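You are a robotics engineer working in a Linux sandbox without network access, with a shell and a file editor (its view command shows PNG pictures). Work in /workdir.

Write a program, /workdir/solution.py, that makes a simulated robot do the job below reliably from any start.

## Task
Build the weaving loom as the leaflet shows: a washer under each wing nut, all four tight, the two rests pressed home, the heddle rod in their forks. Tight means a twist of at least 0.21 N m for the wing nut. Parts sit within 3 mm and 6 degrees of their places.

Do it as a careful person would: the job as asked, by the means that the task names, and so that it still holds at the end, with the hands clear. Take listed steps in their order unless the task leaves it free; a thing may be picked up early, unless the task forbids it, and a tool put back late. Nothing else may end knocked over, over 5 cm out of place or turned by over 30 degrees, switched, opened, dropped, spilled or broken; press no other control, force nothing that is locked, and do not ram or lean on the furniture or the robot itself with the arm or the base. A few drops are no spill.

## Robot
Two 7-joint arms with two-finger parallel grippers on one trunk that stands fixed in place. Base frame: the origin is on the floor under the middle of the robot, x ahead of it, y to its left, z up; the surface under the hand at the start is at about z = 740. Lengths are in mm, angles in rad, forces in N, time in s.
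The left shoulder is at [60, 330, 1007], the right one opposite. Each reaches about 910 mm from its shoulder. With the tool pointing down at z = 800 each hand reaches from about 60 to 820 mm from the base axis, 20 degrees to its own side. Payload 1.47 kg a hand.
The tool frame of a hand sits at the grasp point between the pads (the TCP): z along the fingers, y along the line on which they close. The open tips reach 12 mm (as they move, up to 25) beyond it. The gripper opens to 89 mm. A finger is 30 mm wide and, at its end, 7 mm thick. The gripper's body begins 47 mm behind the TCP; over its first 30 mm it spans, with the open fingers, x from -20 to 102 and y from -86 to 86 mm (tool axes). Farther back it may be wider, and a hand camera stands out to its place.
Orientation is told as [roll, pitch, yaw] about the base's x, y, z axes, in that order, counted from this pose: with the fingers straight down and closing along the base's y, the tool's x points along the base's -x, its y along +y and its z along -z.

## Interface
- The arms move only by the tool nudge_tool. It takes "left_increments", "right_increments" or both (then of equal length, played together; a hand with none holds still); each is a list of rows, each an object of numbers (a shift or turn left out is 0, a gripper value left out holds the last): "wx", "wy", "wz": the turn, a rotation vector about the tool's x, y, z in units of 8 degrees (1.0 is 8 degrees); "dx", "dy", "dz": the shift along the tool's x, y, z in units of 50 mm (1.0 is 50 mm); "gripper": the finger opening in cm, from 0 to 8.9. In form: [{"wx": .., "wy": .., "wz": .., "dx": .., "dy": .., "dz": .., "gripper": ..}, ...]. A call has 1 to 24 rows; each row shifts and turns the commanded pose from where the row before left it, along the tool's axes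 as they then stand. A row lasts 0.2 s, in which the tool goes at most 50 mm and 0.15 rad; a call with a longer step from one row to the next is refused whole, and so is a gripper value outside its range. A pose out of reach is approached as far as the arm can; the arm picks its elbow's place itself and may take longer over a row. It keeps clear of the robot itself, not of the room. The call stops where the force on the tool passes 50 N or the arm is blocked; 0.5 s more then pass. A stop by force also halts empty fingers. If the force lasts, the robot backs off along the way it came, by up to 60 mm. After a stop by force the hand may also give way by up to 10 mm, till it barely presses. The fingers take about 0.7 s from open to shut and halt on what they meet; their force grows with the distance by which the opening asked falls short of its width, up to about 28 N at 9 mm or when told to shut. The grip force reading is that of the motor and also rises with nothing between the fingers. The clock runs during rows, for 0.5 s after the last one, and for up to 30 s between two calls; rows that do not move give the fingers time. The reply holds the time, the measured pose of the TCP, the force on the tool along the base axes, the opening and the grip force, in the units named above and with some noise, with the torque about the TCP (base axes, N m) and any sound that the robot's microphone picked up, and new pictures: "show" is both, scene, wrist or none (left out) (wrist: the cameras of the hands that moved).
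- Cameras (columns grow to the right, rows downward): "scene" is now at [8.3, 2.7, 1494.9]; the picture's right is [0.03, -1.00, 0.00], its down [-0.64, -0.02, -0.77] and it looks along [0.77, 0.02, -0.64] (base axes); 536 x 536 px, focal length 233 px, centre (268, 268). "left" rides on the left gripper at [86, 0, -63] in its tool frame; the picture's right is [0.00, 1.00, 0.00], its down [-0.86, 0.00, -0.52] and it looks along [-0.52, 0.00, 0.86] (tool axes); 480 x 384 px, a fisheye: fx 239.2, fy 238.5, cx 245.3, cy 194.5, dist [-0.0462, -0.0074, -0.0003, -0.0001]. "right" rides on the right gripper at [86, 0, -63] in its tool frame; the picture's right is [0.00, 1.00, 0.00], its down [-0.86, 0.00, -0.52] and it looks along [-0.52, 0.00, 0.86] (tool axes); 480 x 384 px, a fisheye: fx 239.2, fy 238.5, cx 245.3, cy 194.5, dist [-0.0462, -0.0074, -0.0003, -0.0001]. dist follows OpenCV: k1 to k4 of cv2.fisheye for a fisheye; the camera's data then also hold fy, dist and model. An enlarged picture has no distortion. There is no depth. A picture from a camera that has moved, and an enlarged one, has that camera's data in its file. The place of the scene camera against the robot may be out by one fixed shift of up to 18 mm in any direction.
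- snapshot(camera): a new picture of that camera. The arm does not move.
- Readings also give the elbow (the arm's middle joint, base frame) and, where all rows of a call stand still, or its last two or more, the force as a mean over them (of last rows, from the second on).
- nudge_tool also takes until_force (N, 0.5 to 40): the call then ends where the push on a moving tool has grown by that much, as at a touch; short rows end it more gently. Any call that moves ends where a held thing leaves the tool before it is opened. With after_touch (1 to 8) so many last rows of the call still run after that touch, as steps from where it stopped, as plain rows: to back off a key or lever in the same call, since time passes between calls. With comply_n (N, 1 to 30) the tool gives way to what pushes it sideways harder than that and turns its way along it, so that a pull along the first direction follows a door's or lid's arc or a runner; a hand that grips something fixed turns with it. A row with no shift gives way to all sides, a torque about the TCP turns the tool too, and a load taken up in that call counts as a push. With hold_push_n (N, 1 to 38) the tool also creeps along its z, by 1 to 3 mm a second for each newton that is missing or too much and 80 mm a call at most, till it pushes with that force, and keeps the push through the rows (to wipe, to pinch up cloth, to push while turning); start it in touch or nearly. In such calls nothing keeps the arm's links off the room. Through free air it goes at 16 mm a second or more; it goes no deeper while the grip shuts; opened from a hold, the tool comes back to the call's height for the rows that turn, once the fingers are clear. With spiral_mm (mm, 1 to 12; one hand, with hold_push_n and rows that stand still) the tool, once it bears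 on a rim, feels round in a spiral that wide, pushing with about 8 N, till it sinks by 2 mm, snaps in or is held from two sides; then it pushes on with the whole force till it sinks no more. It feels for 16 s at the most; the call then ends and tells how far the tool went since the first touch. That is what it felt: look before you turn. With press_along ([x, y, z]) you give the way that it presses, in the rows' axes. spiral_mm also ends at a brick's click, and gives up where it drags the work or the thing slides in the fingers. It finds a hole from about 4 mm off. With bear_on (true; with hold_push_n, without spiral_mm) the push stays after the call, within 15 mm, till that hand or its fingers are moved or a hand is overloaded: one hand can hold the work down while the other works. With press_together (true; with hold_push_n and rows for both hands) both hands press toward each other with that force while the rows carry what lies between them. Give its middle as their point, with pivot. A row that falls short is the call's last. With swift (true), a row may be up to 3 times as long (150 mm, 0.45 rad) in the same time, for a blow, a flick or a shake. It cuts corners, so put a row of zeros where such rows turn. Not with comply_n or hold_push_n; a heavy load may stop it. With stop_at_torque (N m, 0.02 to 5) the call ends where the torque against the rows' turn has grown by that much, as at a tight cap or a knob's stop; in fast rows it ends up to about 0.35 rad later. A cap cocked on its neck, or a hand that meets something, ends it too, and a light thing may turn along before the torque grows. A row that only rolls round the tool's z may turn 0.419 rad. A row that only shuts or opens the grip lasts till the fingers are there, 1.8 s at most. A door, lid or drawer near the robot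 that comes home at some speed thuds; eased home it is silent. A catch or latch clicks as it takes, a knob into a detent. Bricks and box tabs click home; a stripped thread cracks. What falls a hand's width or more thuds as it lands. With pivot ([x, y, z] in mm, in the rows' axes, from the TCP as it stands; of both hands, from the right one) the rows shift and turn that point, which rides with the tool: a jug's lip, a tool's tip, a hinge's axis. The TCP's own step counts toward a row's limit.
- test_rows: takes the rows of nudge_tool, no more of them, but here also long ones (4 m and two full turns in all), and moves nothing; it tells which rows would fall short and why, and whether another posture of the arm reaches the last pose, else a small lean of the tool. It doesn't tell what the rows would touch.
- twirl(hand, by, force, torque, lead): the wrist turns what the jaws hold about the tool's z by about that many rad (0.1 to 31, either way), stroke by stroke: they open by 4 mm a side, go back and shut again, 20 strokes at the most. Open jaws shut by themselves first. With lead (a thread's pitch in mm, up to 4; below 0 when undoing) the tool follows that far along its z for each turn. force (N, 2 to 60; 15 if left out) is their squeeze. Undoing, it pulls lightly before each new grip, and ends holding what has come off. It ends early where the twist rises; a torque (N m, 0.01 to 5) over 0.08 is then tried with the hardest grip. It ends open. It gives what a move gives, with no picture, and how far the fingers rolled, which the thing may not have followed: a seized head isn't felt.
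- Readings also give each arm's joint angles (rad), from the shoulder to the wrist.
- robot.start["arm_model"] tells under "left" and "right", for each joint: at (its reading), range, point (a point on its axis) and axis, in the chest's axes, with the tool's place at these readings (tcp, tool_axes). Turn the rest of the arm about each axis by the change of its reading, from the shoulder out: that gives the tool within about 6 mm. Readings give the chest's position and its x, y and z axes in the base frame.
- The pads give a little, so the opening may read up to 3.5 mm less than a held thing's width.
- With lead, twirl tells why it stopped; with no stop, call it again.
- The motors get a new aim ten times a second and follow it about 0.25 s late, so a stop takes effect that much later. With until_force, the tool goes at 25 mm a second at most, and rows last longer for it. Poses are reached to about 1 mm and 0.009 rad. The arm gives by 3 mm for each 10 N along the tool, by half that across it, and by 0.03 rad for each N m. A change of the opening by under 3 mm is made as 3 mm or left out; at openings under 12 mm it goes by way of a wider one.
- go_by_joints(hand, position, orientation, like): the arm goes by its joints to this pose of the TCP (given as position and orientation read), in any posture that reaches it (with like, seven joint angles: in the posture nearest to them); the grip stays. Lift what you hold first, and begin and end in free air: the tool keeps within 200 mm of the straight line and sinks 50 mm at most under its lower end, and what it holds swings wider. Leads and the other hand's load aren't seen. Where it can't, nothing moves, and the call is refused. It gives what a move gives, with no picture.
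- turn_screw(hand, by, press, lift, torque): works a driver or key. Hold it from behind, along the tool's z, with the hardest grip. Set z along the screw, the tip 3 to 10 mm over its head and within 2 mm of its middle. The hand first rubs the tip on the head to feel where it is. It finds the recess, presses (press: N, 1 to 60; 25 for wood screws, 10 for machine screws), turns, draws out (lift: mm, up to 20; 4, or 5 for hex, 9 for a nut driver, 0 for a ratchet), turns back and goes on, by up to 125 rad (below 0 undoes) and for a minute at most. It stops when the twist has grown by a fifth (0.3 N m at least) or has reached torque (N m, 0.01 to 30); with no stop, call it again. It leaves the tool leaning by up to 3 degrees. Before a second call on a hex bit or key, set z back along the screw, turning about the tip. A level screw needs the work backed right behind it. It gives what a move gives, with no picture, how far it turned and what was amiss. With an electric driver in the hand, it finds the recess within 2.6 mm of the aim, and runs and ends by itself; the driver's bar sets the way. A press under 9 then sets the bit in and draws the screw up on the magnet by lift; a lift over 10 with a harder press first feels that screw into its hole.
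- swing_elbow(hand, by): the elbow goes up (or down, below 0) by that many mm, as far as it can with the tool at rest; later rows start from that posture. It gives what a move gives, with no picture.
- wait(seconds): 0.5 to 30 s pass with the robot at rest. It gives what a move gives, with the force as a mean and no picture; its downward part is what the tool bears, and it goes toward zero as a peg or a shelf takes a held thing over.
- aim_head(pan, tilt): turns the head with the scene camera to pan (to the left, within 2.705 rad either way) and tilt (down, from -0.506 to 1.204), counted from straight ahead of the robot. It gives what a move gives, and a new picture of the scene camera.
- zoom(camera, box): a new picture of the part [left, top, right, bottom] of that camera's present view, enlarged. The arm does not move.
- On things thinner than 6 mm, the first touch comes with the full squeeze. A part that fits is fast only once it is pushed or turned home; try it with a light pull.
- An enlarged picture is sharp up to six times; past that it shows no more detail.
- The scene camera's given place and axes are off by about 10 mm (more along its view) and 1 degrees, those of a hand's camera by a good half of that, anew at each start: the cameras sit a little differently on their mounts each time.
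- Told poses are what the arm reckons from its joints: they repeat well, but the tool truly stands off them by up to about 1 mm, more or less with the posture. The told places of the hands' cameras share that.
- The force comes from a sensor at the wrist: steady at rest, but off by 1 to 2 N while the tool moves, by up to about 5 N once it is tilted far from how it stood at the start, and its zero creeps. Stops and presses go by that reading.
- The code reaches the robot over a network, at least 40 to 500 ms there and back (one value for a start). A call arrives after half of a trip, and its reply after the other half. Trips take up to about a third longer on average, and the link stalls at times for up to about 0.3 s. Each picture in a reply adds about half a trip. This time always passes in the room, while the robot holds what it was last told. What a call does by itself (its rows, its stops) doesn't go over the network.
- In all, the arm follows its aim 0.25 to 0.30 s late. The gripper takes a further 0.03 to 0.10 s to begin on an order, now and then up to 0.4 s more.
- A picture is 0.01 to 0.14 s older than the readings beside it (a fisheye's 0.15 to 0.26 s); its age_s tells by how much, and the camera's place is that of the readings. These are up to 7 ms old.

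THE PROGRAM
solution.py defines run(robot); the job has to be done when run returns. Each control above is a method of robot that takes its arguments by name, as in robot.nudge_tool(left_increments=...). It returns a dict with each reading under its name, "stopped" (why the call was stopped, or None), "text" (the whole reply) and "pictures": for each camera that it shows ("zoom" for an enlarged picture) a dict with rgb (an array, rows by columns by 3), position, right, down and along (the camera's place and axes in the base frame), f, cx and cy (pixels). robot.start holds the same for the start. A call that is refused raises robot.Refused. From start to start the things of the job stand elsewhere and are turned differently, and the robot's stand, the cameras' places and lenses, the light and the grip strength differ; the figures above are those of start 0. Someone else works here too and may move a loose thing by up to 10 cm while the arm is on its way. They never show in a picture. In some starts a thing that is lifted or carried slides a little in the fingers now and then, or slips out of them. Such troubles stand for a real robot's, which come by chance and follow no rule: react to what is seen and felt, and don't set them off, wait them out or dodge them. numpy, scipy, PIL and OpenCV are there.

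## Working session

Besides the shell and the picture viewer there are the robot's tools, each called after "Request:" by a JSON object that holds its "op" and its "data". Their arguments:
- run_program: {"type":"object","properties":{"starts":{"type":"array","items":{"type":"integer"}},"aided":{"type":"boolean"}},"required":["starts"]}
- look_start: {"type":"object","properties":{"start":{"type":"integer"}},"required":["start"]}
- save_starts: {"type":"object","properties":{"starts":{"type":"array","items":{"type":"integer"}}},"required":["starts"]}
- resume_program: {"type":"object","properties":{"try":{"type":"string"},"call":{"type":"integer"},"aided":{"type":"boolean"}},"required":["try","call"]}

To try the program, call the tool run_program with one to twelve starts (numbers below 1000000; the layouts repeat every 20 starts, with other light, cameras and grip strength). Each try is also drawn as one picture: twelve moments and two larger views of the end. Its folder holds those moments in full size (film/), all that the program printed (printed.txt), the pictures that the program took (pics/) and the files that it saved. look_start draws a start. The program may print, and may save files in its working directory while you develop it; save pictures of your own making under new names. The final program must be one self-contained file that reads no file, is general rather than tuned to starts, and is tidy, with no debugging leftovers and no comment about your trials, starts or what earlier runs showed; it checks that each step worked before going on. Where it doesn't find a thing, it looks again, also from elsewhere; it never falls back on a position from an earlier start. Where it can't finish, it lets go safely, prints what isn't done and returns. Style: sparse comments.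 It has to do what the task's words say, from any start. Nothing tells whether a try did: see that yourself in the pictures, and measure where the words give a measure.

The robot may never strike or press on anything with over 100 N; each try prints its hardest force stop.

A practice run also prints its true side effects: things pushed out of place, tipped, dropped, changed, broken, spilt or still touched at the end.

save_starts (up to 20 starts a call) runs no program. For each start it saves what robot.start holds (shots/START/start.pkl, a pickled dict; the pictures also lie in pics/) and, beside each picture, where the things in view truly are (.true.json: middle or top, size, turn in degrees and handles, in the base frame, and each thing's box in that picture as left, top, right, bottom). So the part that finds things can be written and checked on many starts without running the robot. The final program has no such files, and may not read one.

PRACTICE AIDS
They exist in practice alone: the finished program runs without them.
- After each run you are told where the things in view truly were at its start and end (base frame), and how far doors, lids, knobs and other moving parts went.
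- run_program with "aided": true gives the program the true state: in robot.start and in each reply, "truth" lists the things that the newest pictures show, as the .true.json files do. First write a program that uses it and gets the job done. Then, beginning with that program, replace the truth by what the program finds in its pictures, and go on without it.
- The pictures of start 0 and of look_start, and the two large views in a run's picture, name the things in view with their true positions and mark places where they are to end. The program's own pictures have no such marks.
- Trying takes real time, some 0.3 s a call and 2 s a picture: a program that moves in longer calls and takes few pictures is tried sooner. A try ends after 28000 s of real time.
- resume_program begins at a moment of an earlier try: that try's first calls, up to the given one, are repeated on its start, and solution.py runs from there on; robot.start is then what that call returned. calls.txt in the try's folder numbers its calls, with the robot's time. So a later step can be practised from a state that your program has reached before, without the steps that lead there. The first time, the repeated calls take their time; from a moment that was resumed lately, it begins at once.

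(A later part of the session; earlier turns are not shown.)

```bash
cd /workdir && cat geom.py parts.py
```

```text
from copy import copy
import numpy as np
import cv2
from scipy.spatial import ConvexHull
from scipy.spatial.transform import Rotation as Rot

UP = np.array([0.0, 0.0, 1.0])


class Trouble(Exception):
    pass


def unit(v):
    v = np.asarray(v, float)
    return v / (np.linalg.norm(v, axis=-1, keepdims=True) + 1e-12)


def turn(vec):
    return Rot.from_rotvec(vec).as_matrix()


def rz(a):
    return turn([0, 0, a])


def angle_of(R):
    return np.arccos(np.clip((np.trace(R) - 1) / 2, -1, 1))


def frame(R=None, p=(0, 0, 0)):
    T = np.eye(4)
    if R is not None:
        T[:3, :3] = R
    T[:3, 3] = p
    return T


def shifted(T, by):
    return frame(T[:3, :3], T[:3, 3] + by)


def inv(T):
    return frame(T[:3, :3].T, -T[:3, :3].T @ T[:3, 3])


def apply(T, P):
    return np.asarray(P, float) @ T[:3, :3].T + T[:3, 3]


def wrap(a, period=2 * np.pi):
    return (a + period / 2) % period - period / 2


def box(x, y, z):
    return np.array([[a, b, c] for a in x for b in y for c in z], float)


def ring(r, z, x=0.0, y=0.0, n=32):
    a = np.arange(n) * 2 * np.pi / n
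    return np.stack([x + r * np.cos(a), y + r * np.sin(a), np.full(n, float(z))], 1)


def lathe(profile, x=0.0, y=0.0, n=32):
    return np.vstack([ring(r, z, x, y, n) for r, z in profile])


def prism(outline_xz, half_y):
    return np.array([[x, s * half_y, z] for x, z in outline_xz for s in (-1, 1)], float)


class Shape:
    """A union of convex parts, with the rims of its holes as extra edges."""

    def __init__(self, parts, rims=(), tint=None, only=None):
        self.tint, self.only = tint, only
        self.parts = [np.asarray(p, float) for p in parts]
        self.planes, edges, n1, n2, owner = [], [], [], [], []
        first = 0
        for k, p in enumerate(self.parts):
            hull = ConvexHull(p)
            eq = hull.equations
            self.planes.append(eq[np.unique(eq.round(5), axis=0, return_index=True)[1]])
            for f, (tri, near) in enumerate(zip(hull.simplices, hull.neighbors)):
                for c, g in enumerate(near):
                    if g > f and eq[f, :3] @ eq[g, :3] < 0.9999:
                        edges.append(first + np.delete(tri, c))
                        n1.append(eq[f, :3]), n2.append(eq[g, :3]), owner.append(k)
            first += len(p)
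        for pts, normal in rims:
            for i in range(len(pts)):
                edges.append([first + i, first + (i + 1) % len(pts)])
                n1.append(normal), n2.append(normal), owner.append(-1)
            first += len(pts)
        self.V = np.vstack(self.parts + [pts for pts, _ in rims])
        self.E, self.owner = np.array(edges), np.array(owner)
        self.n1, self.n2 = np.array(n1, float), np.array(n2, float)
        self.sharp = ((self.n1 * self.n2).sum(1) < 0.8) | (self.owner < 0)
        self.centres = np.array([p.mean(0) for p in self.parts] + [np.zeros(3)])

    def blocks(self, eye, P, reach=1.0, grow=-0.03):
        """Which of the lines from eye to P, cut off at that share of their length, pass through it."""
        hit = np.zeros(len(P), bool)
        for eq in self.planes:
            start = eq[:, :3] @ eye + eq[:, 3] - grow
            rate = (P - eye) @ eq[:, :3].T
            t = -start / np.where(np.abs(rate) < 1e-9, 1e-9, rate)
            enter = np.where(rate < 0, t, 0).max(1)
            leave = np.where(rate >= 0, t, reach).min(1)
            hit |= enter < np.minimum(leave, reach)
        return hit

    def surface(self, spacing):
        """Points on its sharp edges and over its faces."""
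        rng, points = np.random.default_rng(0), [self.V]
        for a, b in self.V[self.E[self.sharp]]:
            points.append(np.linspace(a, b, int(np.linalg.norm(b - a) / spacing * 2) + 2))
        for part in self.parts:
            corners = part[ConvexHull(part).simplices]
            area = np.linalg.norm(np.cross(corners[:, 1] - corners[:, 0], corners[:, 2] - corners[:, 0]), axis=1) / 2
            faces = rng.choice(len(area), int(area.sum() / spacing ** 2), p=area / area.sum())
            points.append(np.einsum('ni,nij->nj', rng.dirichlet([1, 1, 1], len(faces)), corners[faces]))
        return np.vstack(points)

    def gap(self, P):
        """A lower bound on the distance of each point from it; below 0 inside."""
        return np.min([(P @ eq[:, :3].T + eq[:, 3]).max(1) for eq in self.planes], 0)


class View:
    """A picture with its camera; fix is the camera's true pose in its told frame."""

    def __init__(self, pic, fix=np.eye(4), cast=(0, 0)):
        self.rgb, self.cast = np.asarray(pic['rgb']), cast
        axes = np.stack([pic['right'], pic['down'], pic['along']], 1)
        self.told = frame(Rot.from_matrix(axes).as_matrix(), pic['position'])
        self.T = self.told @ fix
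        self.f = np.array([pic['f'], pic.get('fy', pic['f'])])
        self.c = np.array([pic['cx'], pic['cy']]) - 0.5
        self.k = np.asarray(pic['dist']) if pic.get('model') == 'fisheye' else None
        self.size = np.array(self.rgb.shape[1::-1])
        self.smooth = cv2.GaussianBlur(self.rgb.astype(np.float32), (0, 0), 0.8)
        self.hidden_by = []

    def behind(self, things):
        """The same view, told that these things may hide others."""
        view = copy(self)
        view.hidden_by = self.hidden_by + [(t.kind.shape, t.T) for t in things]
        return view

    def hues(self, uv):
        """Red over green and green over blue at these pixels, as logarithms, less those of the board."""
        return -np.diff(np.log(sample(self.smooth, uv) + 6), axis=-1) - self.cast

    def bend(self, t):
        return t * (1 + sum(k * t ** (2 * i + 2) for i, k in enumerate(self.k)))

    def pixels(self, Q):
        if self.k is None:
            return self.c + self.f * Q[..., :2] / np.maximum(Q[..., 2:], 1e-3)
        r = np.linalg.norm(Q[..., :2], axis=-1, keepdims=True) + 1e-9
        return self.c + self.f * Q[..., :2] / r * self.bend(np.minimum(np.arctan2(r, Q[..., 2:]), 1.5))

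    def project(self, P):
        return self.pixels(apply(inv(self.T), P))

    def rays(self, uv):
        q = (np.asarray(uv, float) - self.c) / self.f
        if self.k is not None:
            r = np.linalg.norm(q, axis=-1, keepdims=True) + 1e-9
            t = np.linspace(0, 1.5, 300)
            q = q / r * np.tan(np.interp(r, self.bend(t), t))
        return unit(np.concatenate([q, np.ones_like(q[..., :1])], -1)) @ self.T[:3, :3].T

    def on_plane(self, uv, z):
        d = self.rays(uv)
        return self.T[:3, 3] + d * (z - self.T[2, 3]) / np.minimum(d[..., 2:], -1e-3)

    def inside(self, uv, margin=2):
        return ((uv > margin) & (uv < self.size - 1 - margin)).all(-1)

    def sees(self, P, grow=1.5):
        ok = self.inside(self.project(P))
        for shape, T in self.hidden_by:
            back = inv(T)
            ok &= ~shape.blocks(apply(back, self.T[:3, 3]), apply(back, P), grow=grow)
        return ok

    def scale(self, P):
        """Pixels per mm at P."""
        q = apply(inv(self.T), P)
        return self.f[0] / (q[2] if self.k is None else np.linalg.norm(q))


def sample(image, uv):
    flat = uv.reshape(-1, 2).astype(np.float32)
    rows = np.zeros((-(-len(flat) // 1024) * 1024, 2), np.float32)
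    rows[:len(flat)] = flat
    out = cv2.remap(image, rows.reshape(-1, 1024, 2), None, cv2.INTER_LINEAR, borderMode=cv2.BORDER_REPLICATE)
    return out.reshape(len(rows), -1)[:len(flat)].reshape(uv.shape[:-1] + image.shape[2:])


def edge_points(view, shape, T, step=5.0, creases=True):
    """Points on the edges of the shape that the view shows: edge, share along it, picture normal, on the outline."""
    eye = apply(inv(T), view.T[:3, 3])
    A, B = shape.V[shape.E[:, 0]], shape.V[shape.E[:, 1]]
    to_eye = unit(eye - A)
    f1, f2 = (shape.n1 * to_eye).sum(1), (shape.n2 * to_eye).sum(1)
    border = (f1 > 0) != (f2 > 0)
    crease = shape.sharp & (np.minimum(f1, f2) > 0.2) & ((shape.owner < 0) | creases)
    e = np.flatnonzero(border | crease)
    length = np.linalg.norm(view.project(apply(T, A[e])) - view.project(apply(T, B[e])), axis=1)
    count = np.minimum(length, 1500) / step
    marks = np.cumsum(count)
    at = np.arange(0.5, marks[-1]) if len(e) else np.zeros(0)
    k = np.searchsorted(marks, at)
    e, t = e[k], 1 - (marks[k] - at) / count[k]
    P = A[e] + t[:, None] * (B[e] - A[e])
    raised = P + (shape.owner[e] < 0)[:, None] * shape.n1[e]
    keep = view.sees(apply(T, P)) & ~shape.blocks(eye, raised)
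    e, t, P = e[keep], t[keep], P[keep]
    uv = view.project(apply(T, P))
    along = unit(view.project(apply(T, P + 0.1 * unit(B[e] - A[e]))) - uv)
    normal = np.stack([along[:, 1], -along[:, 0]], 1)
    outward = view.project(apply(T, P + 0.1 * unit(P - shape.centres[shape.owner[e]]))) - uv
    normal *= np.where((normal * outward).sum(1) < 0, -1, 1)[:, None]
    outline = border[e] & ~shape.blocks(eye, P, reach=3.0)
    keep = np.ones(len(P), bool) if shape.only is None else shape.only(P, outline)
    return e[keep], t[keep], P[keep], uv[keep], normal[keep], outline[keep]


def find_edges(view, uv, normal, outline, reach, tint=None):
    """The offset along each normal to the picture's edge, and that edge's weight."""
    s = np.arange(-reach - 1.5, reach + 1.51, 0.5)
    along = np.stack([-normal[:, 1], normal[:, 0]], 1)
    at = uv[:, None, None] + s[None, :, None, None] * normal[:, None, None] \
        + np.array([-1.5, 0, 1.5])[None, None, :, None] * along[:, None, None]
    colour = sample(view.smooth, at).mean(2)
    slope = np.linalg.norm(colour[:, 2:] - colour[:, :-2], axis=2)
    score = slope / (colour[:, 1:-1].mean(2) + 40)
    if tint is not None:
        level = tint(colour)
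        fall = np.pad(level[:, :-4] - level[:, 4:], ((0, 0), (1, 1)), 'edge')
        score = np.where(outline[:, None], score * np.clip(fall / 0.15, 0.02, 1), score)
    s = s[1:-1]
    peak = (slope[:, 1:-1] >= slope[:, :-2]) & (slope[:, 1:-1] > slope[:, 2:])
    best = (np.sqrt(score[:, 1:-1]) * peak * np.exp(-0.5 * (s[1:-1] / reach) ** 2)).argmax(1) + 1
    i = np.arange(len(uv))
    a, b, c = slope[i, best - 1], slope[i, best], slope[i, best + 1]
    shift = np.clip(0.25 * (a - c) / np.minimum(a - 2 * b + c, -1e-6), -0.5, 0.5)
    weight = np.clip((score[i, best] - 0.02) / 0.1, 0, 1) * peak[i, best - 1]
    return s[best] + shift, weight


def warm(c):
    return np.log((c[..., 0] + 8) / (c[..., 2] + 8))


def dark(c):
    return -np.log(c.mean(-1) + 8)


def nudged(T, x):
    """T shifted by x[:3] (mm) and turned about its own origin by x[3:6] (0.01 rad), both in the outer axes."""
    return frame(turn(np.asarray(x[3:6]) / 100) @ T[:3, :3], T[:3, 3] + x[:3])


def fit(place, spread, reach, step=4.0, rounds=6):
    """Fits x, which starts at 0 with that spread, so that the shapes of place(x) meet the pictures' edges.

    place(x) lists (view, shape, pose). Returns x and the share of the edges that were met.
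    """
    spread = np.maximum(np.asarray(spread, float), 1e-4)
    x = np.zeros(len(spread))
    met = 0.0
    for done in np.minimum(np.arange(rounds) / max(rounds - 2, 1), 1):
        found, total = [], 0.0
        for k, (view, shape, T) in enumerate(place(x)):
            P, uv, normal, outline = edge_points(view, shape, T, step)[2:]
            if len(P) < 4:
                continue
            wide = np.clip(reach * view.scale(apply(T, P.mean(0))), 2, 70) ** (1 - done) * 2 ** done
            offset, weight = find_edges(view, uv, normal, outline, wide, shape.tint)
            share = np.where(outline, 1.0, 0.5)
            found.append((k, P, uv + offset[:, None] * normal, normal, weight * share, np.full(len(P), wide / 4)))
            total += share.sum()
        if not found:
            return x, 0.0
        weight, width = (np.concatenate([f[i] for f in found]) for i in (4, 5))

        def misses(x):
            items = place(x)
            return np.concatenate([((items[k][0].project(apply(items[k][2], P)) - at) * normal).sum(1)
                                   for k, P, at, normal, _, _ in found])

        r, x0 = misses(x), x.copy()
        J = np.stack([(misses(x + 1e-2 * e) - r) / 1e-2 for e in np.eye(len(x))], 1)
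        for _ in range(6):
            now = r + J @ (x - x0)
            w = weight / (1 + (now / width) ** 2) / (3 * width) ** 2
            x = x - np.linalg.solve(J.T @ (w[:, None] * J) + np.diag(spread ** -2), J.T @ (w * now) + x / spread ** 2)
        met = (np.minimum(3 * weight, 1) * np.where(weight > 0, 1, 0) * (np.abs(r + J @ (x - x0)) < 1.3)).sum() / len(weight)
    return x, met


def refine(views, shape, T, spread, reach, **how):
    x, met = fit(lambda x: [(v, shape, nudged(T, x)) for v in views], spread, reach, **how)
    return nudged(T, x), met
from geom import *

TABLE_Z, BOARD_Z = 740.0, 749.0


def tip_depth(opening):
    """How far the finger tips reach beyond the TCP."""
    return np.sqrt(55 ** 2 - (opening / 2 - 8.94) ** 2) - 29.6


def finger_parts(opening):
    def plate(half, end, radius, y0, y1):
        arc = np.linspace(0, np.pi / 2, 5)
        edge = [(s * (half - radius + radius * np.cos(t)), radius * (np.sin(t) - 1) - end) for s in (-1, 1) for t in arc]
        return np.array([[x, y, z] for x, z in edge + [(-half, -38.4), (half, -38.4)] for y in (y0, y1)])

    one = [plate(15.92, 0, 3.84, 2.05, 6.94), plate(14.47, 1.37, 2.26, 0, 2.05), plate(7.83, 7.93, 5.84, 6.94, 13.96)]
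    return [(p + [0, opening / 2, tip_depth(opening)]) * [1, s, 1] for p in one for s in (1, -1)]


def finger_shape(opening):
    return Shape(finger_parts(opening), tint=dark, only=lambda P, outline: outline & (P[:, 2] > tip_depth(opening) - 32))


def hand_boxes(opening):
    """Boxes (x, y and z ranges, tool axes) that hold the hand."""
    half, tip = opening / 2, tip_depth(opening)
    boxes = [((-21, 38), (-48, 48), (-75, -47)), ((-38, 38), (-48, 48), (-150, -75)),
             ((-20, 20), (-46 - 0.45 * opening, 46 + 0.45 * opening), (-80, -42)),
             ((70, 104), (-17, 17), (-88, -47)), ((20, 86), (-8, 8), (-110, -62))]
    for s in (1, -1):
        for x, y, z in ((16, (half, half + 7), (tip - 39, tip)), (8, (half + 7, half + 14), (tip - 39, tip - 8)),
                        (16, (half, half + 24), (-50, tip - 38))):
            boxes.append(((-x, x), tuple(sorted(s * np.array(y))), z))
    return np.array(boxes, float)


BOARD = Shape([box((-180, 180), (-440, 440), (-9, 0))], tint=lambda c: -warm(c))
STRIP_Y = -245.0
FIXTURES = Shape([box((x - 26, x + 26), (-399, -371), (0, 14)) for x in (-105, 5)]
                 + [box((-145, 85), (STRIP_Y - 4.75, STRIP_Y + 4.75), (0, 8))],
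                 [(ring(3.6, 14, x + s, -385), UP) for x in (-105, 5) for s in (-12, 12)], warm)

STUD_X, HOLE_X, PEG_X = 118.0, 92.0, 12.0
RAIL_H, BEAM_H, STUD_TOP, WASHER_H = 20.0, 16.0, 48.0, 1.6
ALONG_X = frame(turn([0, np.pi / 2, 0]))
WING = np.array([(5.2, 0.9), (12.1, 5.2), (15.9, 12.2), (14.5, 17.4), (9.9, 16.9), (5.0, 7.5)])
PRONG = np.array([(5.5, 22), (20, 22), (20, 38), (10, 38), (5.5, 33)])
NUT_TIP = 12.2

STUD = Shape([lathe([(3, RAIL_H - STUD_TOP), (3, -1), (2, 0)], n=20)], only=lambda P, outline: outline)
RAIL = Shape([box((-140, 140), (-16, 16), (0, RAIL_H))] + [STUD.V + [x, 0, STUD_TOP] for x in (-STUD_X, STUD_X)],
             [(ring(3.1, RAIL_H - 0.9, x), UP) for x in (-PEG_X, PEG_X)], warm)
BEAM = Shape([box((-110, 110), (-15, 15), (0, BEAM_H)), box((-55, 55), (-5.5, 5.5), (BEAM_H, 24))],
             [(ring(3.5, BEAM_H, x), UP) for x in (-HOLE_X, HOLE_X)], warm,
             lambda P, outline: (P[:, 2] < BEAM_H + 0.1) & ((np.abs(P[:, 0]) > 60) | (np.abs(P[:, 1]) > 10)))
WASHER = Shape([lathe([(9.03, 0), (9.03, WASHER_H)], n=24)], [(ring(3.33, WASHER_H, n=24), UP)])
NUT = Shape([lathe([(7.2, 0), (6.05, 8)], n=28), prism(WING, 1.25), prism(WING * [-1, 1], 1.25)],
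            [(ring(4.2, 0, n=24), -UP)], tint=warm)
REST = Shape([box((-20, 20), (-8, 8), (0, 23)), prism(PRONG, 8), prism(PRONG * [-1, 1], 8)]
             + [lathe([(2.2, -12), (2.9, -11), (2.9, 0)], x, n=16) for x in (-PEG_X, PEG_X)], tint=warm)
ROD = Shape([apply(ALONG_X, lathe([(r - 0.8, -h), (r, 0.8 - h), (r, h - 0.8), (r - 0.8, h)], n=24))
             for r, h in ((11, 82), (5, 107))], tint=warm)


def ramp(x, low, high):
    return np.clip((x - low) / (high - low), 0, 1)


def brass(h):
    return ramp(h[..., 1] - h[..., 0], 0.2, 0.42)


def light_wood(h):
    return ramp(h.sum(-1), 0.45, 0.65) * ramp(h[..., 1] - h[..., 0], 0, 0.06) * (1 - brass(h))


def dark_wood(h):
    return ramp(h[..., 0], 0.21, 0.32) * ramp(h[..., 0] - h[..., 1], -0.07, -0.01)


class Kind:
    def __init__(self, name, shape, colour, count, spacing):
        self.name, self.shape, self.colour, self.count = name, shape, colour, count
        self.points = shape.surface(spacing)
        self.size = np.ptp(shape.V, axis=0)
        self.middle = shape.V.min(0) + self.size / 2
        self.radius = np.linalg.norm(shape.V - self.middle, axis=1).max()


rail = Kind('rail', RAIL, light_wood, 2, 4.5)
beam = Kind('beam', BEAM, dark_wood, 2, 4.5)
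rod = Kind('heddle rod', ROD, dark_wood, 1, 4.0)
washer = Kind('washer', WASHER, None, 4, 2.5)
nut = Kind('wing nut', NUT, brass, 4, 2.0)
rest = Kind('rest', REST, light_wood, 2, 3.0)
holders = Kind('holders', FIXTURES, light_wood, 1, 3.0)


class Thing:
    def __init__(self, kind, T, built=False):
        self.kind, self.T, self.built = kind, T, built
        self.studied = False

    @property
    def middle(self):
        return apply(self.T, self.kind.middle)

    @property
    def points(self):
        return apply(self.T, self.kind.points)

    def gap(self, P):
        return self.kind.shape.gap(apply(inv(self.T), np.reshape(P, (-1, 3))))
```

```bash
cd /workdir && cat see.py bench.py
```

```text
from parts import *
from functools import lru_cache
from numpy.lib.stride_tricks import sliding_window_view

CELLS = 20


def grid(xs, ys, z):
    x, y = np.meshgrid(xs, ys, indexing='ij')
    return np.stack([x, y, np.full(x.shape, z)], -1)


def silhouette(shape, uv, size):
    """The area that the shape covers, from the pixels of its corners."""
    mask, first = np.zeros(size[::-1], np.uint8), 0
    uv = np.int32(np.clip(uv, -4000, 4000) * 16)
    for part in shape.parts:
        cv2.fillConvexPoly(mask, cv2.convexHull(uv[first:first + len(part)]), 1, shift=4)
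        first += len(part)
    return mask


def covered(view, items, uv, grow=1):
    """Which of these pixels show one of the (shape, pose) items."""
    mask = np.zeros(view.size[::-1], np.uint8)
    for shape, T in items:
        corners = apply(T, shape.V)
        if apply(inv(view.T), corners)[:, 2].min() > 5:
            mask |= silhouette(shape, view.project(corners), view.size)
    return sample(cv2.dilate(mask, np.ones((2 * grow + 1,) * 2, np.uint8)), uv) > 0


def evidence(view, kind, P, known):
    """For each point: 1 where the view shows the kind's colour, -1 where it shows another, 0 where it cannot tell."""
    uv = view.project(P)
    level = 2 * kind.colour(view.hues(uv)) - 1
    alike = covered(view, [(t.kind.shape, t.T) for t in known if t.kind.colour is kind.colour], uv, 2)
    behind = covered(view, [(t.kind.shape, t.T) for t in known] + view.hidden_by[:1], uv)
    return np.float32(np.where(behind, np.maximum(level, 0), level) * (view.inside(uv) & ~alike))


def top_view(views, P, level):
    """A map over the points, each taken from the view that has it nearest and most in the middle."""
    out, best = np.full(P.shape[:2], -1, np.float32), np.zeros(P.shape[:2])
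    for view in views:
        uv = view.project(P)
        worth = view.inside(uv) * (1.3 - np.abs(2 * uv / view.size - 1).max(-1)) / ((P - view.T[:3, 3]) ** 2).sum(-1) ** 2
        use = worth > best
        use[use] = ~covered(view, view.hidden_by[:1], uv[use]) if use.any() else False
        if use.any():
            out[use], best[use] = level(view, P[use]), worth[use]
    return out


def best_bar(level, P, length, width, yaws, rim=8.0):
    """Score, place and yaw of the rectangle that stands out most on the map."""
    cell = P[1, 0, 0] - P[0, 0, 0]
    n = int(np.hypot(length, width) / 2 + rim) // int(cell) + 1
    spread = grid(*[np.arange(-n, n + 1) * cell] * 2, 0)
    found = []
    for yaw in yaws:
        outside = (np.abs(spread @ rz(yaw))[..., :2] - [length / 2, width / 2]).max(-1)
        inner, outer = outside < 0, (outside > 3) & (outside < 3 + rim)
        score = cv2.filter2D(level, -1, np.float32(inner / inner.sum() - 0.4 * outer / outer.sum()), borderType=cv2.BORDER_REPLICATE)
        found.append((score.max() / 1.4, P[np.unravel_index(score.argmax(), score.shape)], yaw))
    return max(found, key=lambda f: f[0])


@lru_cache(None)
def templates(kind):
    """The kind's silhouettes in all its turns, as a camera 200 mm away sees them."""
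    i = np.arange(220) + 0.5
    tilt, around = np.arccos(1 - 2 * i / len(i)), np.pi * (1 + 5 ** 0.5) * i
    turns = np.concatenate([Rot.from_euler('ZYZ', np.stack([around, tilt, np.full(len(i), roll)], 1)).as_matrix()
                            for roll in np.arange(14) * np.pi / 14])
    masks = []
    for R in turns:
        corners = (kind.shape.V - kind.middle) @ R.T
        uv = corners[:, :2] * 200 / (200 + corners[:, 2:]) * CELLS / kind.radius + CELLS
        fine = silhouette(kind.shape, 2 * uv + 0.5, (4 * CELLS + 2,) * 2)
        masks.append(fine.reshape(2 * CELLS + 1, 2, -1, 2).sum((1, 3), dtype=np.uint8).ravel())
    return turns, np.array(masks)


def same_turn(A, B, within):
    return min(angle_of(A.T @ B), angle_of(A.T @ B @ rz(np.pi))) < within


def match(view, kind, middle, known, slack=8.0, keep=10):
    """The poses near that point whose silhouettes best cover the kind's colour."""
    along = unit(middle - view.T[:3, 3])
    right = unit(np.cross(view.T[:3, 1], along))
    axes = np.stack([right, np.cross(along, right), along], 1)
    cell = kind.radius / CELLS
    n = int(slack / cell) + 1
    spread = grid(*[np.arange(-CELLS - n, CELLS + n + 1) * cell] * 2, 0).transpose(1, 0, 2)
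    patch = evidence(view, kind, middle + spread @ axes.T, known)
    windows = sliding_window_view(patch, (2 * CELLS + 1,) * 2).reshape((2 * n + 1) ** 2, -1).T
    turns, masks = templates(kind)
    scores = np.vstack([np.float32(chunk) @ windows for chunk in np.array_split(masks, 8)])
    poses = []
    for k in np.argsort(-scores.max(1))[:400]:
        R = axes @ turns[k]
        if not any(same_turn(R, T[:3, :3], 0.4) for T in poses):
            row, column = divmod(scores[k].argmax(), 2 * n + 1)
            poses.append(frame(R, middle + axes @ [column - n, row - n, 0] * cell - R @ kind.middle))
            if len(poses) == keep:
                break
    return poses


def agreement(view, thing, known):
    """How well the thing's silhouette and the patch of its colour overlap, from 0 to 1."""
    kind, eye = thing.kind, view.T[:3, 3]
    across = unit(np.cross(view.T[:3, 1], thing.middle - eye))
    axes = np.stack([across, unit(np.cross(thing.middle - eye, across)), np.zeros(3)])
    P = thing.middle + grid(*[np.linspace(-1.15, 1.15, 70) * kind.radius] * 2, 0) @ axes
    level = evidence(view, kind, P, known)
    inside = covered(view, [(kind.shape, thing.T)], view.project(P), 0)
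    near = cv2.dilate(np.uint8(inside), np.ones((13, 13), np.uint8)) > 0
    hit, empty, left = level[inside].clip(0).sum(), -level[inside].clip(None, 0).sum(), level[near & ~inside].clip(0).sum()
    return hit / (hit + empty + 0.5 * left + 0.1 * inside.sum() + 1e-6)


def ring_map(view, P):
    """How much a washer's two rims stand out around each point of the map."""
    cell = P[1, 0, 0] - P[0, 0, 0]
    uv = view.project(P)
    shade = np.log(sample(view.smooth, uv) + 15)
    r = np.linalg.norm(grid(*[np.arange(-int(13 / cell), int(13 / cell) + 1) * cell] * 2, 0), axis=-1)

    def step(a, b):
        return cv2.filter2D(shade, -1, np.float32(a / a.sum() - b / b.sum()))

    outer, inner = step((r > 7) & (r < 8.6), (r > 9.6) & (r < 11.2)), step((r > 3.9) & (r < 5.5), r < 2.8)
    body = np.float32((r > 4.2) & (r < 8.2))
    mean = cv2.filter2D(shade, -1, body / body.sum())
    mottle = np.sqrt(np.maximum(cv2.filter2D(shade ** 2, -1, body / body.sum()) - mean ** 2, 0).sum(-1))
    return np.minimum(np.linalg.norm(outer, axis=-1), np.linalg.norm(inner, axis=-1)) / (mottle + 0.05) * view.inside(uv, 20)
from see import *


class Bench:
    """The board and the things on the table, as they were last seen."""

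    def __init__(self, views):
        P = grid(np.arange(250, 1000, 6.0), np.arange(-650, 800, 6.0), BOARD_Z)
        level = top_view(views, P, lambda view, P: np.clip(-5 * view.hues(view.project(P)).sum(-1) - 0.3, -1, 1))
        score, place, yaw = best_bar(level, P, 360, 880, np.radians(np.arange(-12, 13, 2)), rim=30)
        if score < 0.2:
            raise Trouble('the board is not in sight')
        self.holders = Thing(holders, frame(rz(yaw), place), built=True)
        self.things = [self.holders]

    @property
    def board(self):
        return self.holders.T

    @property
    def wall(self):
        """Where the things that stand behind the board begin."""
        return self.board[0, 3] + 183

    def cast(self, views):
        """The board's hues in these views."""
        P = apply(self.board, grid(np.linspace(-160, 160, 30), np.linspace(-420, 420, 70), 0).reshape(-1, 3))
        hues = np.vstack([view.hues(view.project(P))[view.sees(P)] + view.cast for view in views])
        return np.median(hues[hues.sum(1) < np.percentile(hues.sum(1), 75)], 0)

    def all(self, kind, built=None):
        return [t for t in self.things if t.kind is kind and built in (None, t.built)]

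    def near(self, point, distance, skip=()):
        return [t for t in self.things if t not in skip and t.gap(point)[0] < distance]

    def ground(self, P, margin=0.0):
        on_board = (np.abs(apply(inv(self.board), P)[..., :2]) < [180 + margin, 440 + margin]).all(-1)
        return np.where(on_board, BOARD_Z, TABLE_Z)

    def height_over_support(self, thing, skip):
        P = thing.points
        height = (P[:, 2] - self.ground(P, -0.8)).min()
        for other in self.near(thing.middle, thing.kind.radius, [thing, *skip]):
            if other.gap(P).min() < 3:
                height = min([height] + [h for h in np.arange(-6, 3.1, 0.5) if other.gap(P - h * UP).min() < -0.7][:1])
        return height

    def fit(self, views, thing, spread, reach, skip=(), **how):
        """The thing's pose after a fit to the edges in these views, and the share of its edges that were met."""
        others = self.near(thing.middle, thing.kind.radius + 50, [thing, *skip])
        views = [v.behind(others) for v in views if v.inside(v.project(thing.points[::20])).any()]
        centred = frame(p=thing.middle)
        local = inv(centred) @ thing.T
        x, met = fit(lambda x: [(v, thing.kind.shape, nudged(centred, x) @ local) for v in views], spread, reach, **how)
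        return nudged(centred, x) @ local, met

    def set_down(self, thing, view, limit, skip=()):
        """Slides the thing along the line of sight until it bears on what is under it."""
        sight = unit(thing.middle - view.T[:3, 3])
        height = self.height_over_support(thing, skip)
        if abs(height) < limit and sight[2] < -0.4:
            thing.T = frame(p=-sight * height / sight[2]) @ thing.T
            return 0.0
        return height

    def best_pose(self, view, kind, middle, skip=(), slack=8.0, guess=None, held=False):
        """The small part of that kind near the point, in whichever way it lies, and how sure that is."""
        known = self.near(middle, 90, skip)
        found = []
        for T in match(view, kind, middle, known, slack) + ([] if guess is None else [guess]):
            thing = Thing(kind, T)
            if not held:
                self.set_down(thing, view, 12, skip)
            thing.T, met = self.fit([view], thing, [3, 3, 3, 20, 20, 20], 0.09 * kind.radius, skip, step=6, rounds=5)
            found.append((met * agreement(view, thing, known), thing))
        ranked = []
        for _, thing in sorted(found, key=lambda f: -f[0])[:3]:
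            thing.T, met = self.fit([view], thing, [4, 4, 4, 10, 10, 10], 1.2, skip)
            off = 0 if held else self.set_down(thing, view, 5, skip)
            ranked.append((met * agreement(view, thing, known) * (0.6 if off else 1), thing))
        return max(ranked, key=lambda f: f[0])[::-1]

    def search(self, views, kind, count, corner, extent):
        """Looks in that stretch of the table for so many more things of the kind, and adds those that it finds."""
        cell = 3.0 if kind.radius > 60 else 1.5
        height = {rail: 17, beam: 14, rod: 11}.get(kind, 7)
        P = grid(*(np.arange(c, c + e, cell) for c, e in zip(corner, extent)), BOARD_Z + height)
        finder = self.find_bars if kind.radius > 60 else self.find_washers if kind is washer else self.find_small
        found = []
        for thing in finder(views, kind, P) if count else ():
            self.things.append(thing)
            found.append(thing)
            if len(found) == count:
                break
        return found

    def colour_map(self, views, kind, P):
        return top_view(views, P, lambda view, P: evidence(view, kind, P, self.things))

    def find_bars(self, views, kind, P):
        level = self.colour_map(views, kind, P)
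        length = 170 if kind is rod else kind.size[0]
        for _ in range(5):
            score, place, yaw = best_bar(level, P, length, kind.size[1], np.radians(np.arange(0, 180, 4)))
            if score < 0.35:
                return
            thing = Thing(kind, frame(rz(yaw), [*place[:2], self.ground(place) - kind.shape.V[:, 2].min()]))
            thing.T, _ = self.fit(views, thing, [8, 8, 1, 0.5, 0.5, 5], 8, step=8)
            thing.T, met = self.fit(views, thing, [4, 4, 3, 3, 3, 2], 3, step=8)
            if met > 0.4:
                self.set_down(thing, self.view_of(views, thing.middle), 6)
                yield thing
            level[thing.gap(P * [1, 1, 0] + thing.middle * UP).reshape(level.shape) < 6] = 0

    def view_of(self, views, point):
        def worth(view):
            rim = (np.abs(2 * view.project(point) / view.size - 1).max() + 70 * view.scale(point) / view.size[0])
            return view.sees(point[None])[0] * view.scale(point) * min(1, 2 - rim) ** 4 * unit(view.T[:3, 3] - point)[2]
        return max(views, key=worth)

    def find_small(self, views, kind, P):
        level = self.colour_map(views, kind, P).clip(0)
        disc = cv2.getStructuringElement(cv2.MORPH_ELLIPSE, (int(1.05 * kind.radius) | 1,) * 2).astype(np.float32)
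        doubtful = []
        for _ in range(kind.count + 4):
            share = cv2.filter2D(level, -1, disc / disc.sum())
            if share.max() < 0.1:
                break
            place = P[np.unravel_index(share.argmax(), share.shape)]
            view = self.view_of(views, place)
            thing, sure = self.best_pose(view, kind, place, slack=0.4 * kind.radius)
            if sure > 0.35:
                level[covered(view, [(kind.shape, thing.T)], view.project(P), int(4 * view.scale(place)))] = 0
                yield thing
            else:
                level[np.linalg.norm(P - place, axis=-1) < 0.8 * kind.radius] = 0
                doubtful.append((sure, thing))
        for sure, thing in sorted(doubtful, key=lambda f: -f[0]):
            if sure > 0.1:
                yield thing

    def find_washers(self, views, kind, P):
        peaks = []
        for view in views:
            corners = view.on_plane(box((0, view.size[0]), (0, view.size[1]), (0,))[:, :2], P[0, 0, 2])
            low, high = np.maximum(corners.min(0), P[0, 0]), np.minimum(corners.max(0), P[-1, -1])
            if (high - low)[:2].min() > 30:
                Q = grid(np.arange(low[0], high[0], 0.8), np.arange(low[1], high[1], 0.8), P[0, 0, 2])
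                score = ring_map(view, Q)
                tops = (score == cv2.dilate(score, np.ones((15, 15), np.uint8))) & (score > 0.6)
                peaks += [(s, p, view) for s, p in zip(score[tops], Q[tops])]
        for _, place, view in sorted(peaks, key=lambda f: -f[0])[:30]:
            thing = Thing(kind, frame(self.board[:3, :3], place))
            self.set_down(thing, view, 20)
            if all(np.linalg.norm((t.middle - thing.middle)[:2]) > 9 for t in self.all(washer)):
                thing.T, met = self.fit([view], thing, [3, 3, 0.3, 0, 0, 0], 2, step=2)
                if met > 0.6:
                    yield thing
```

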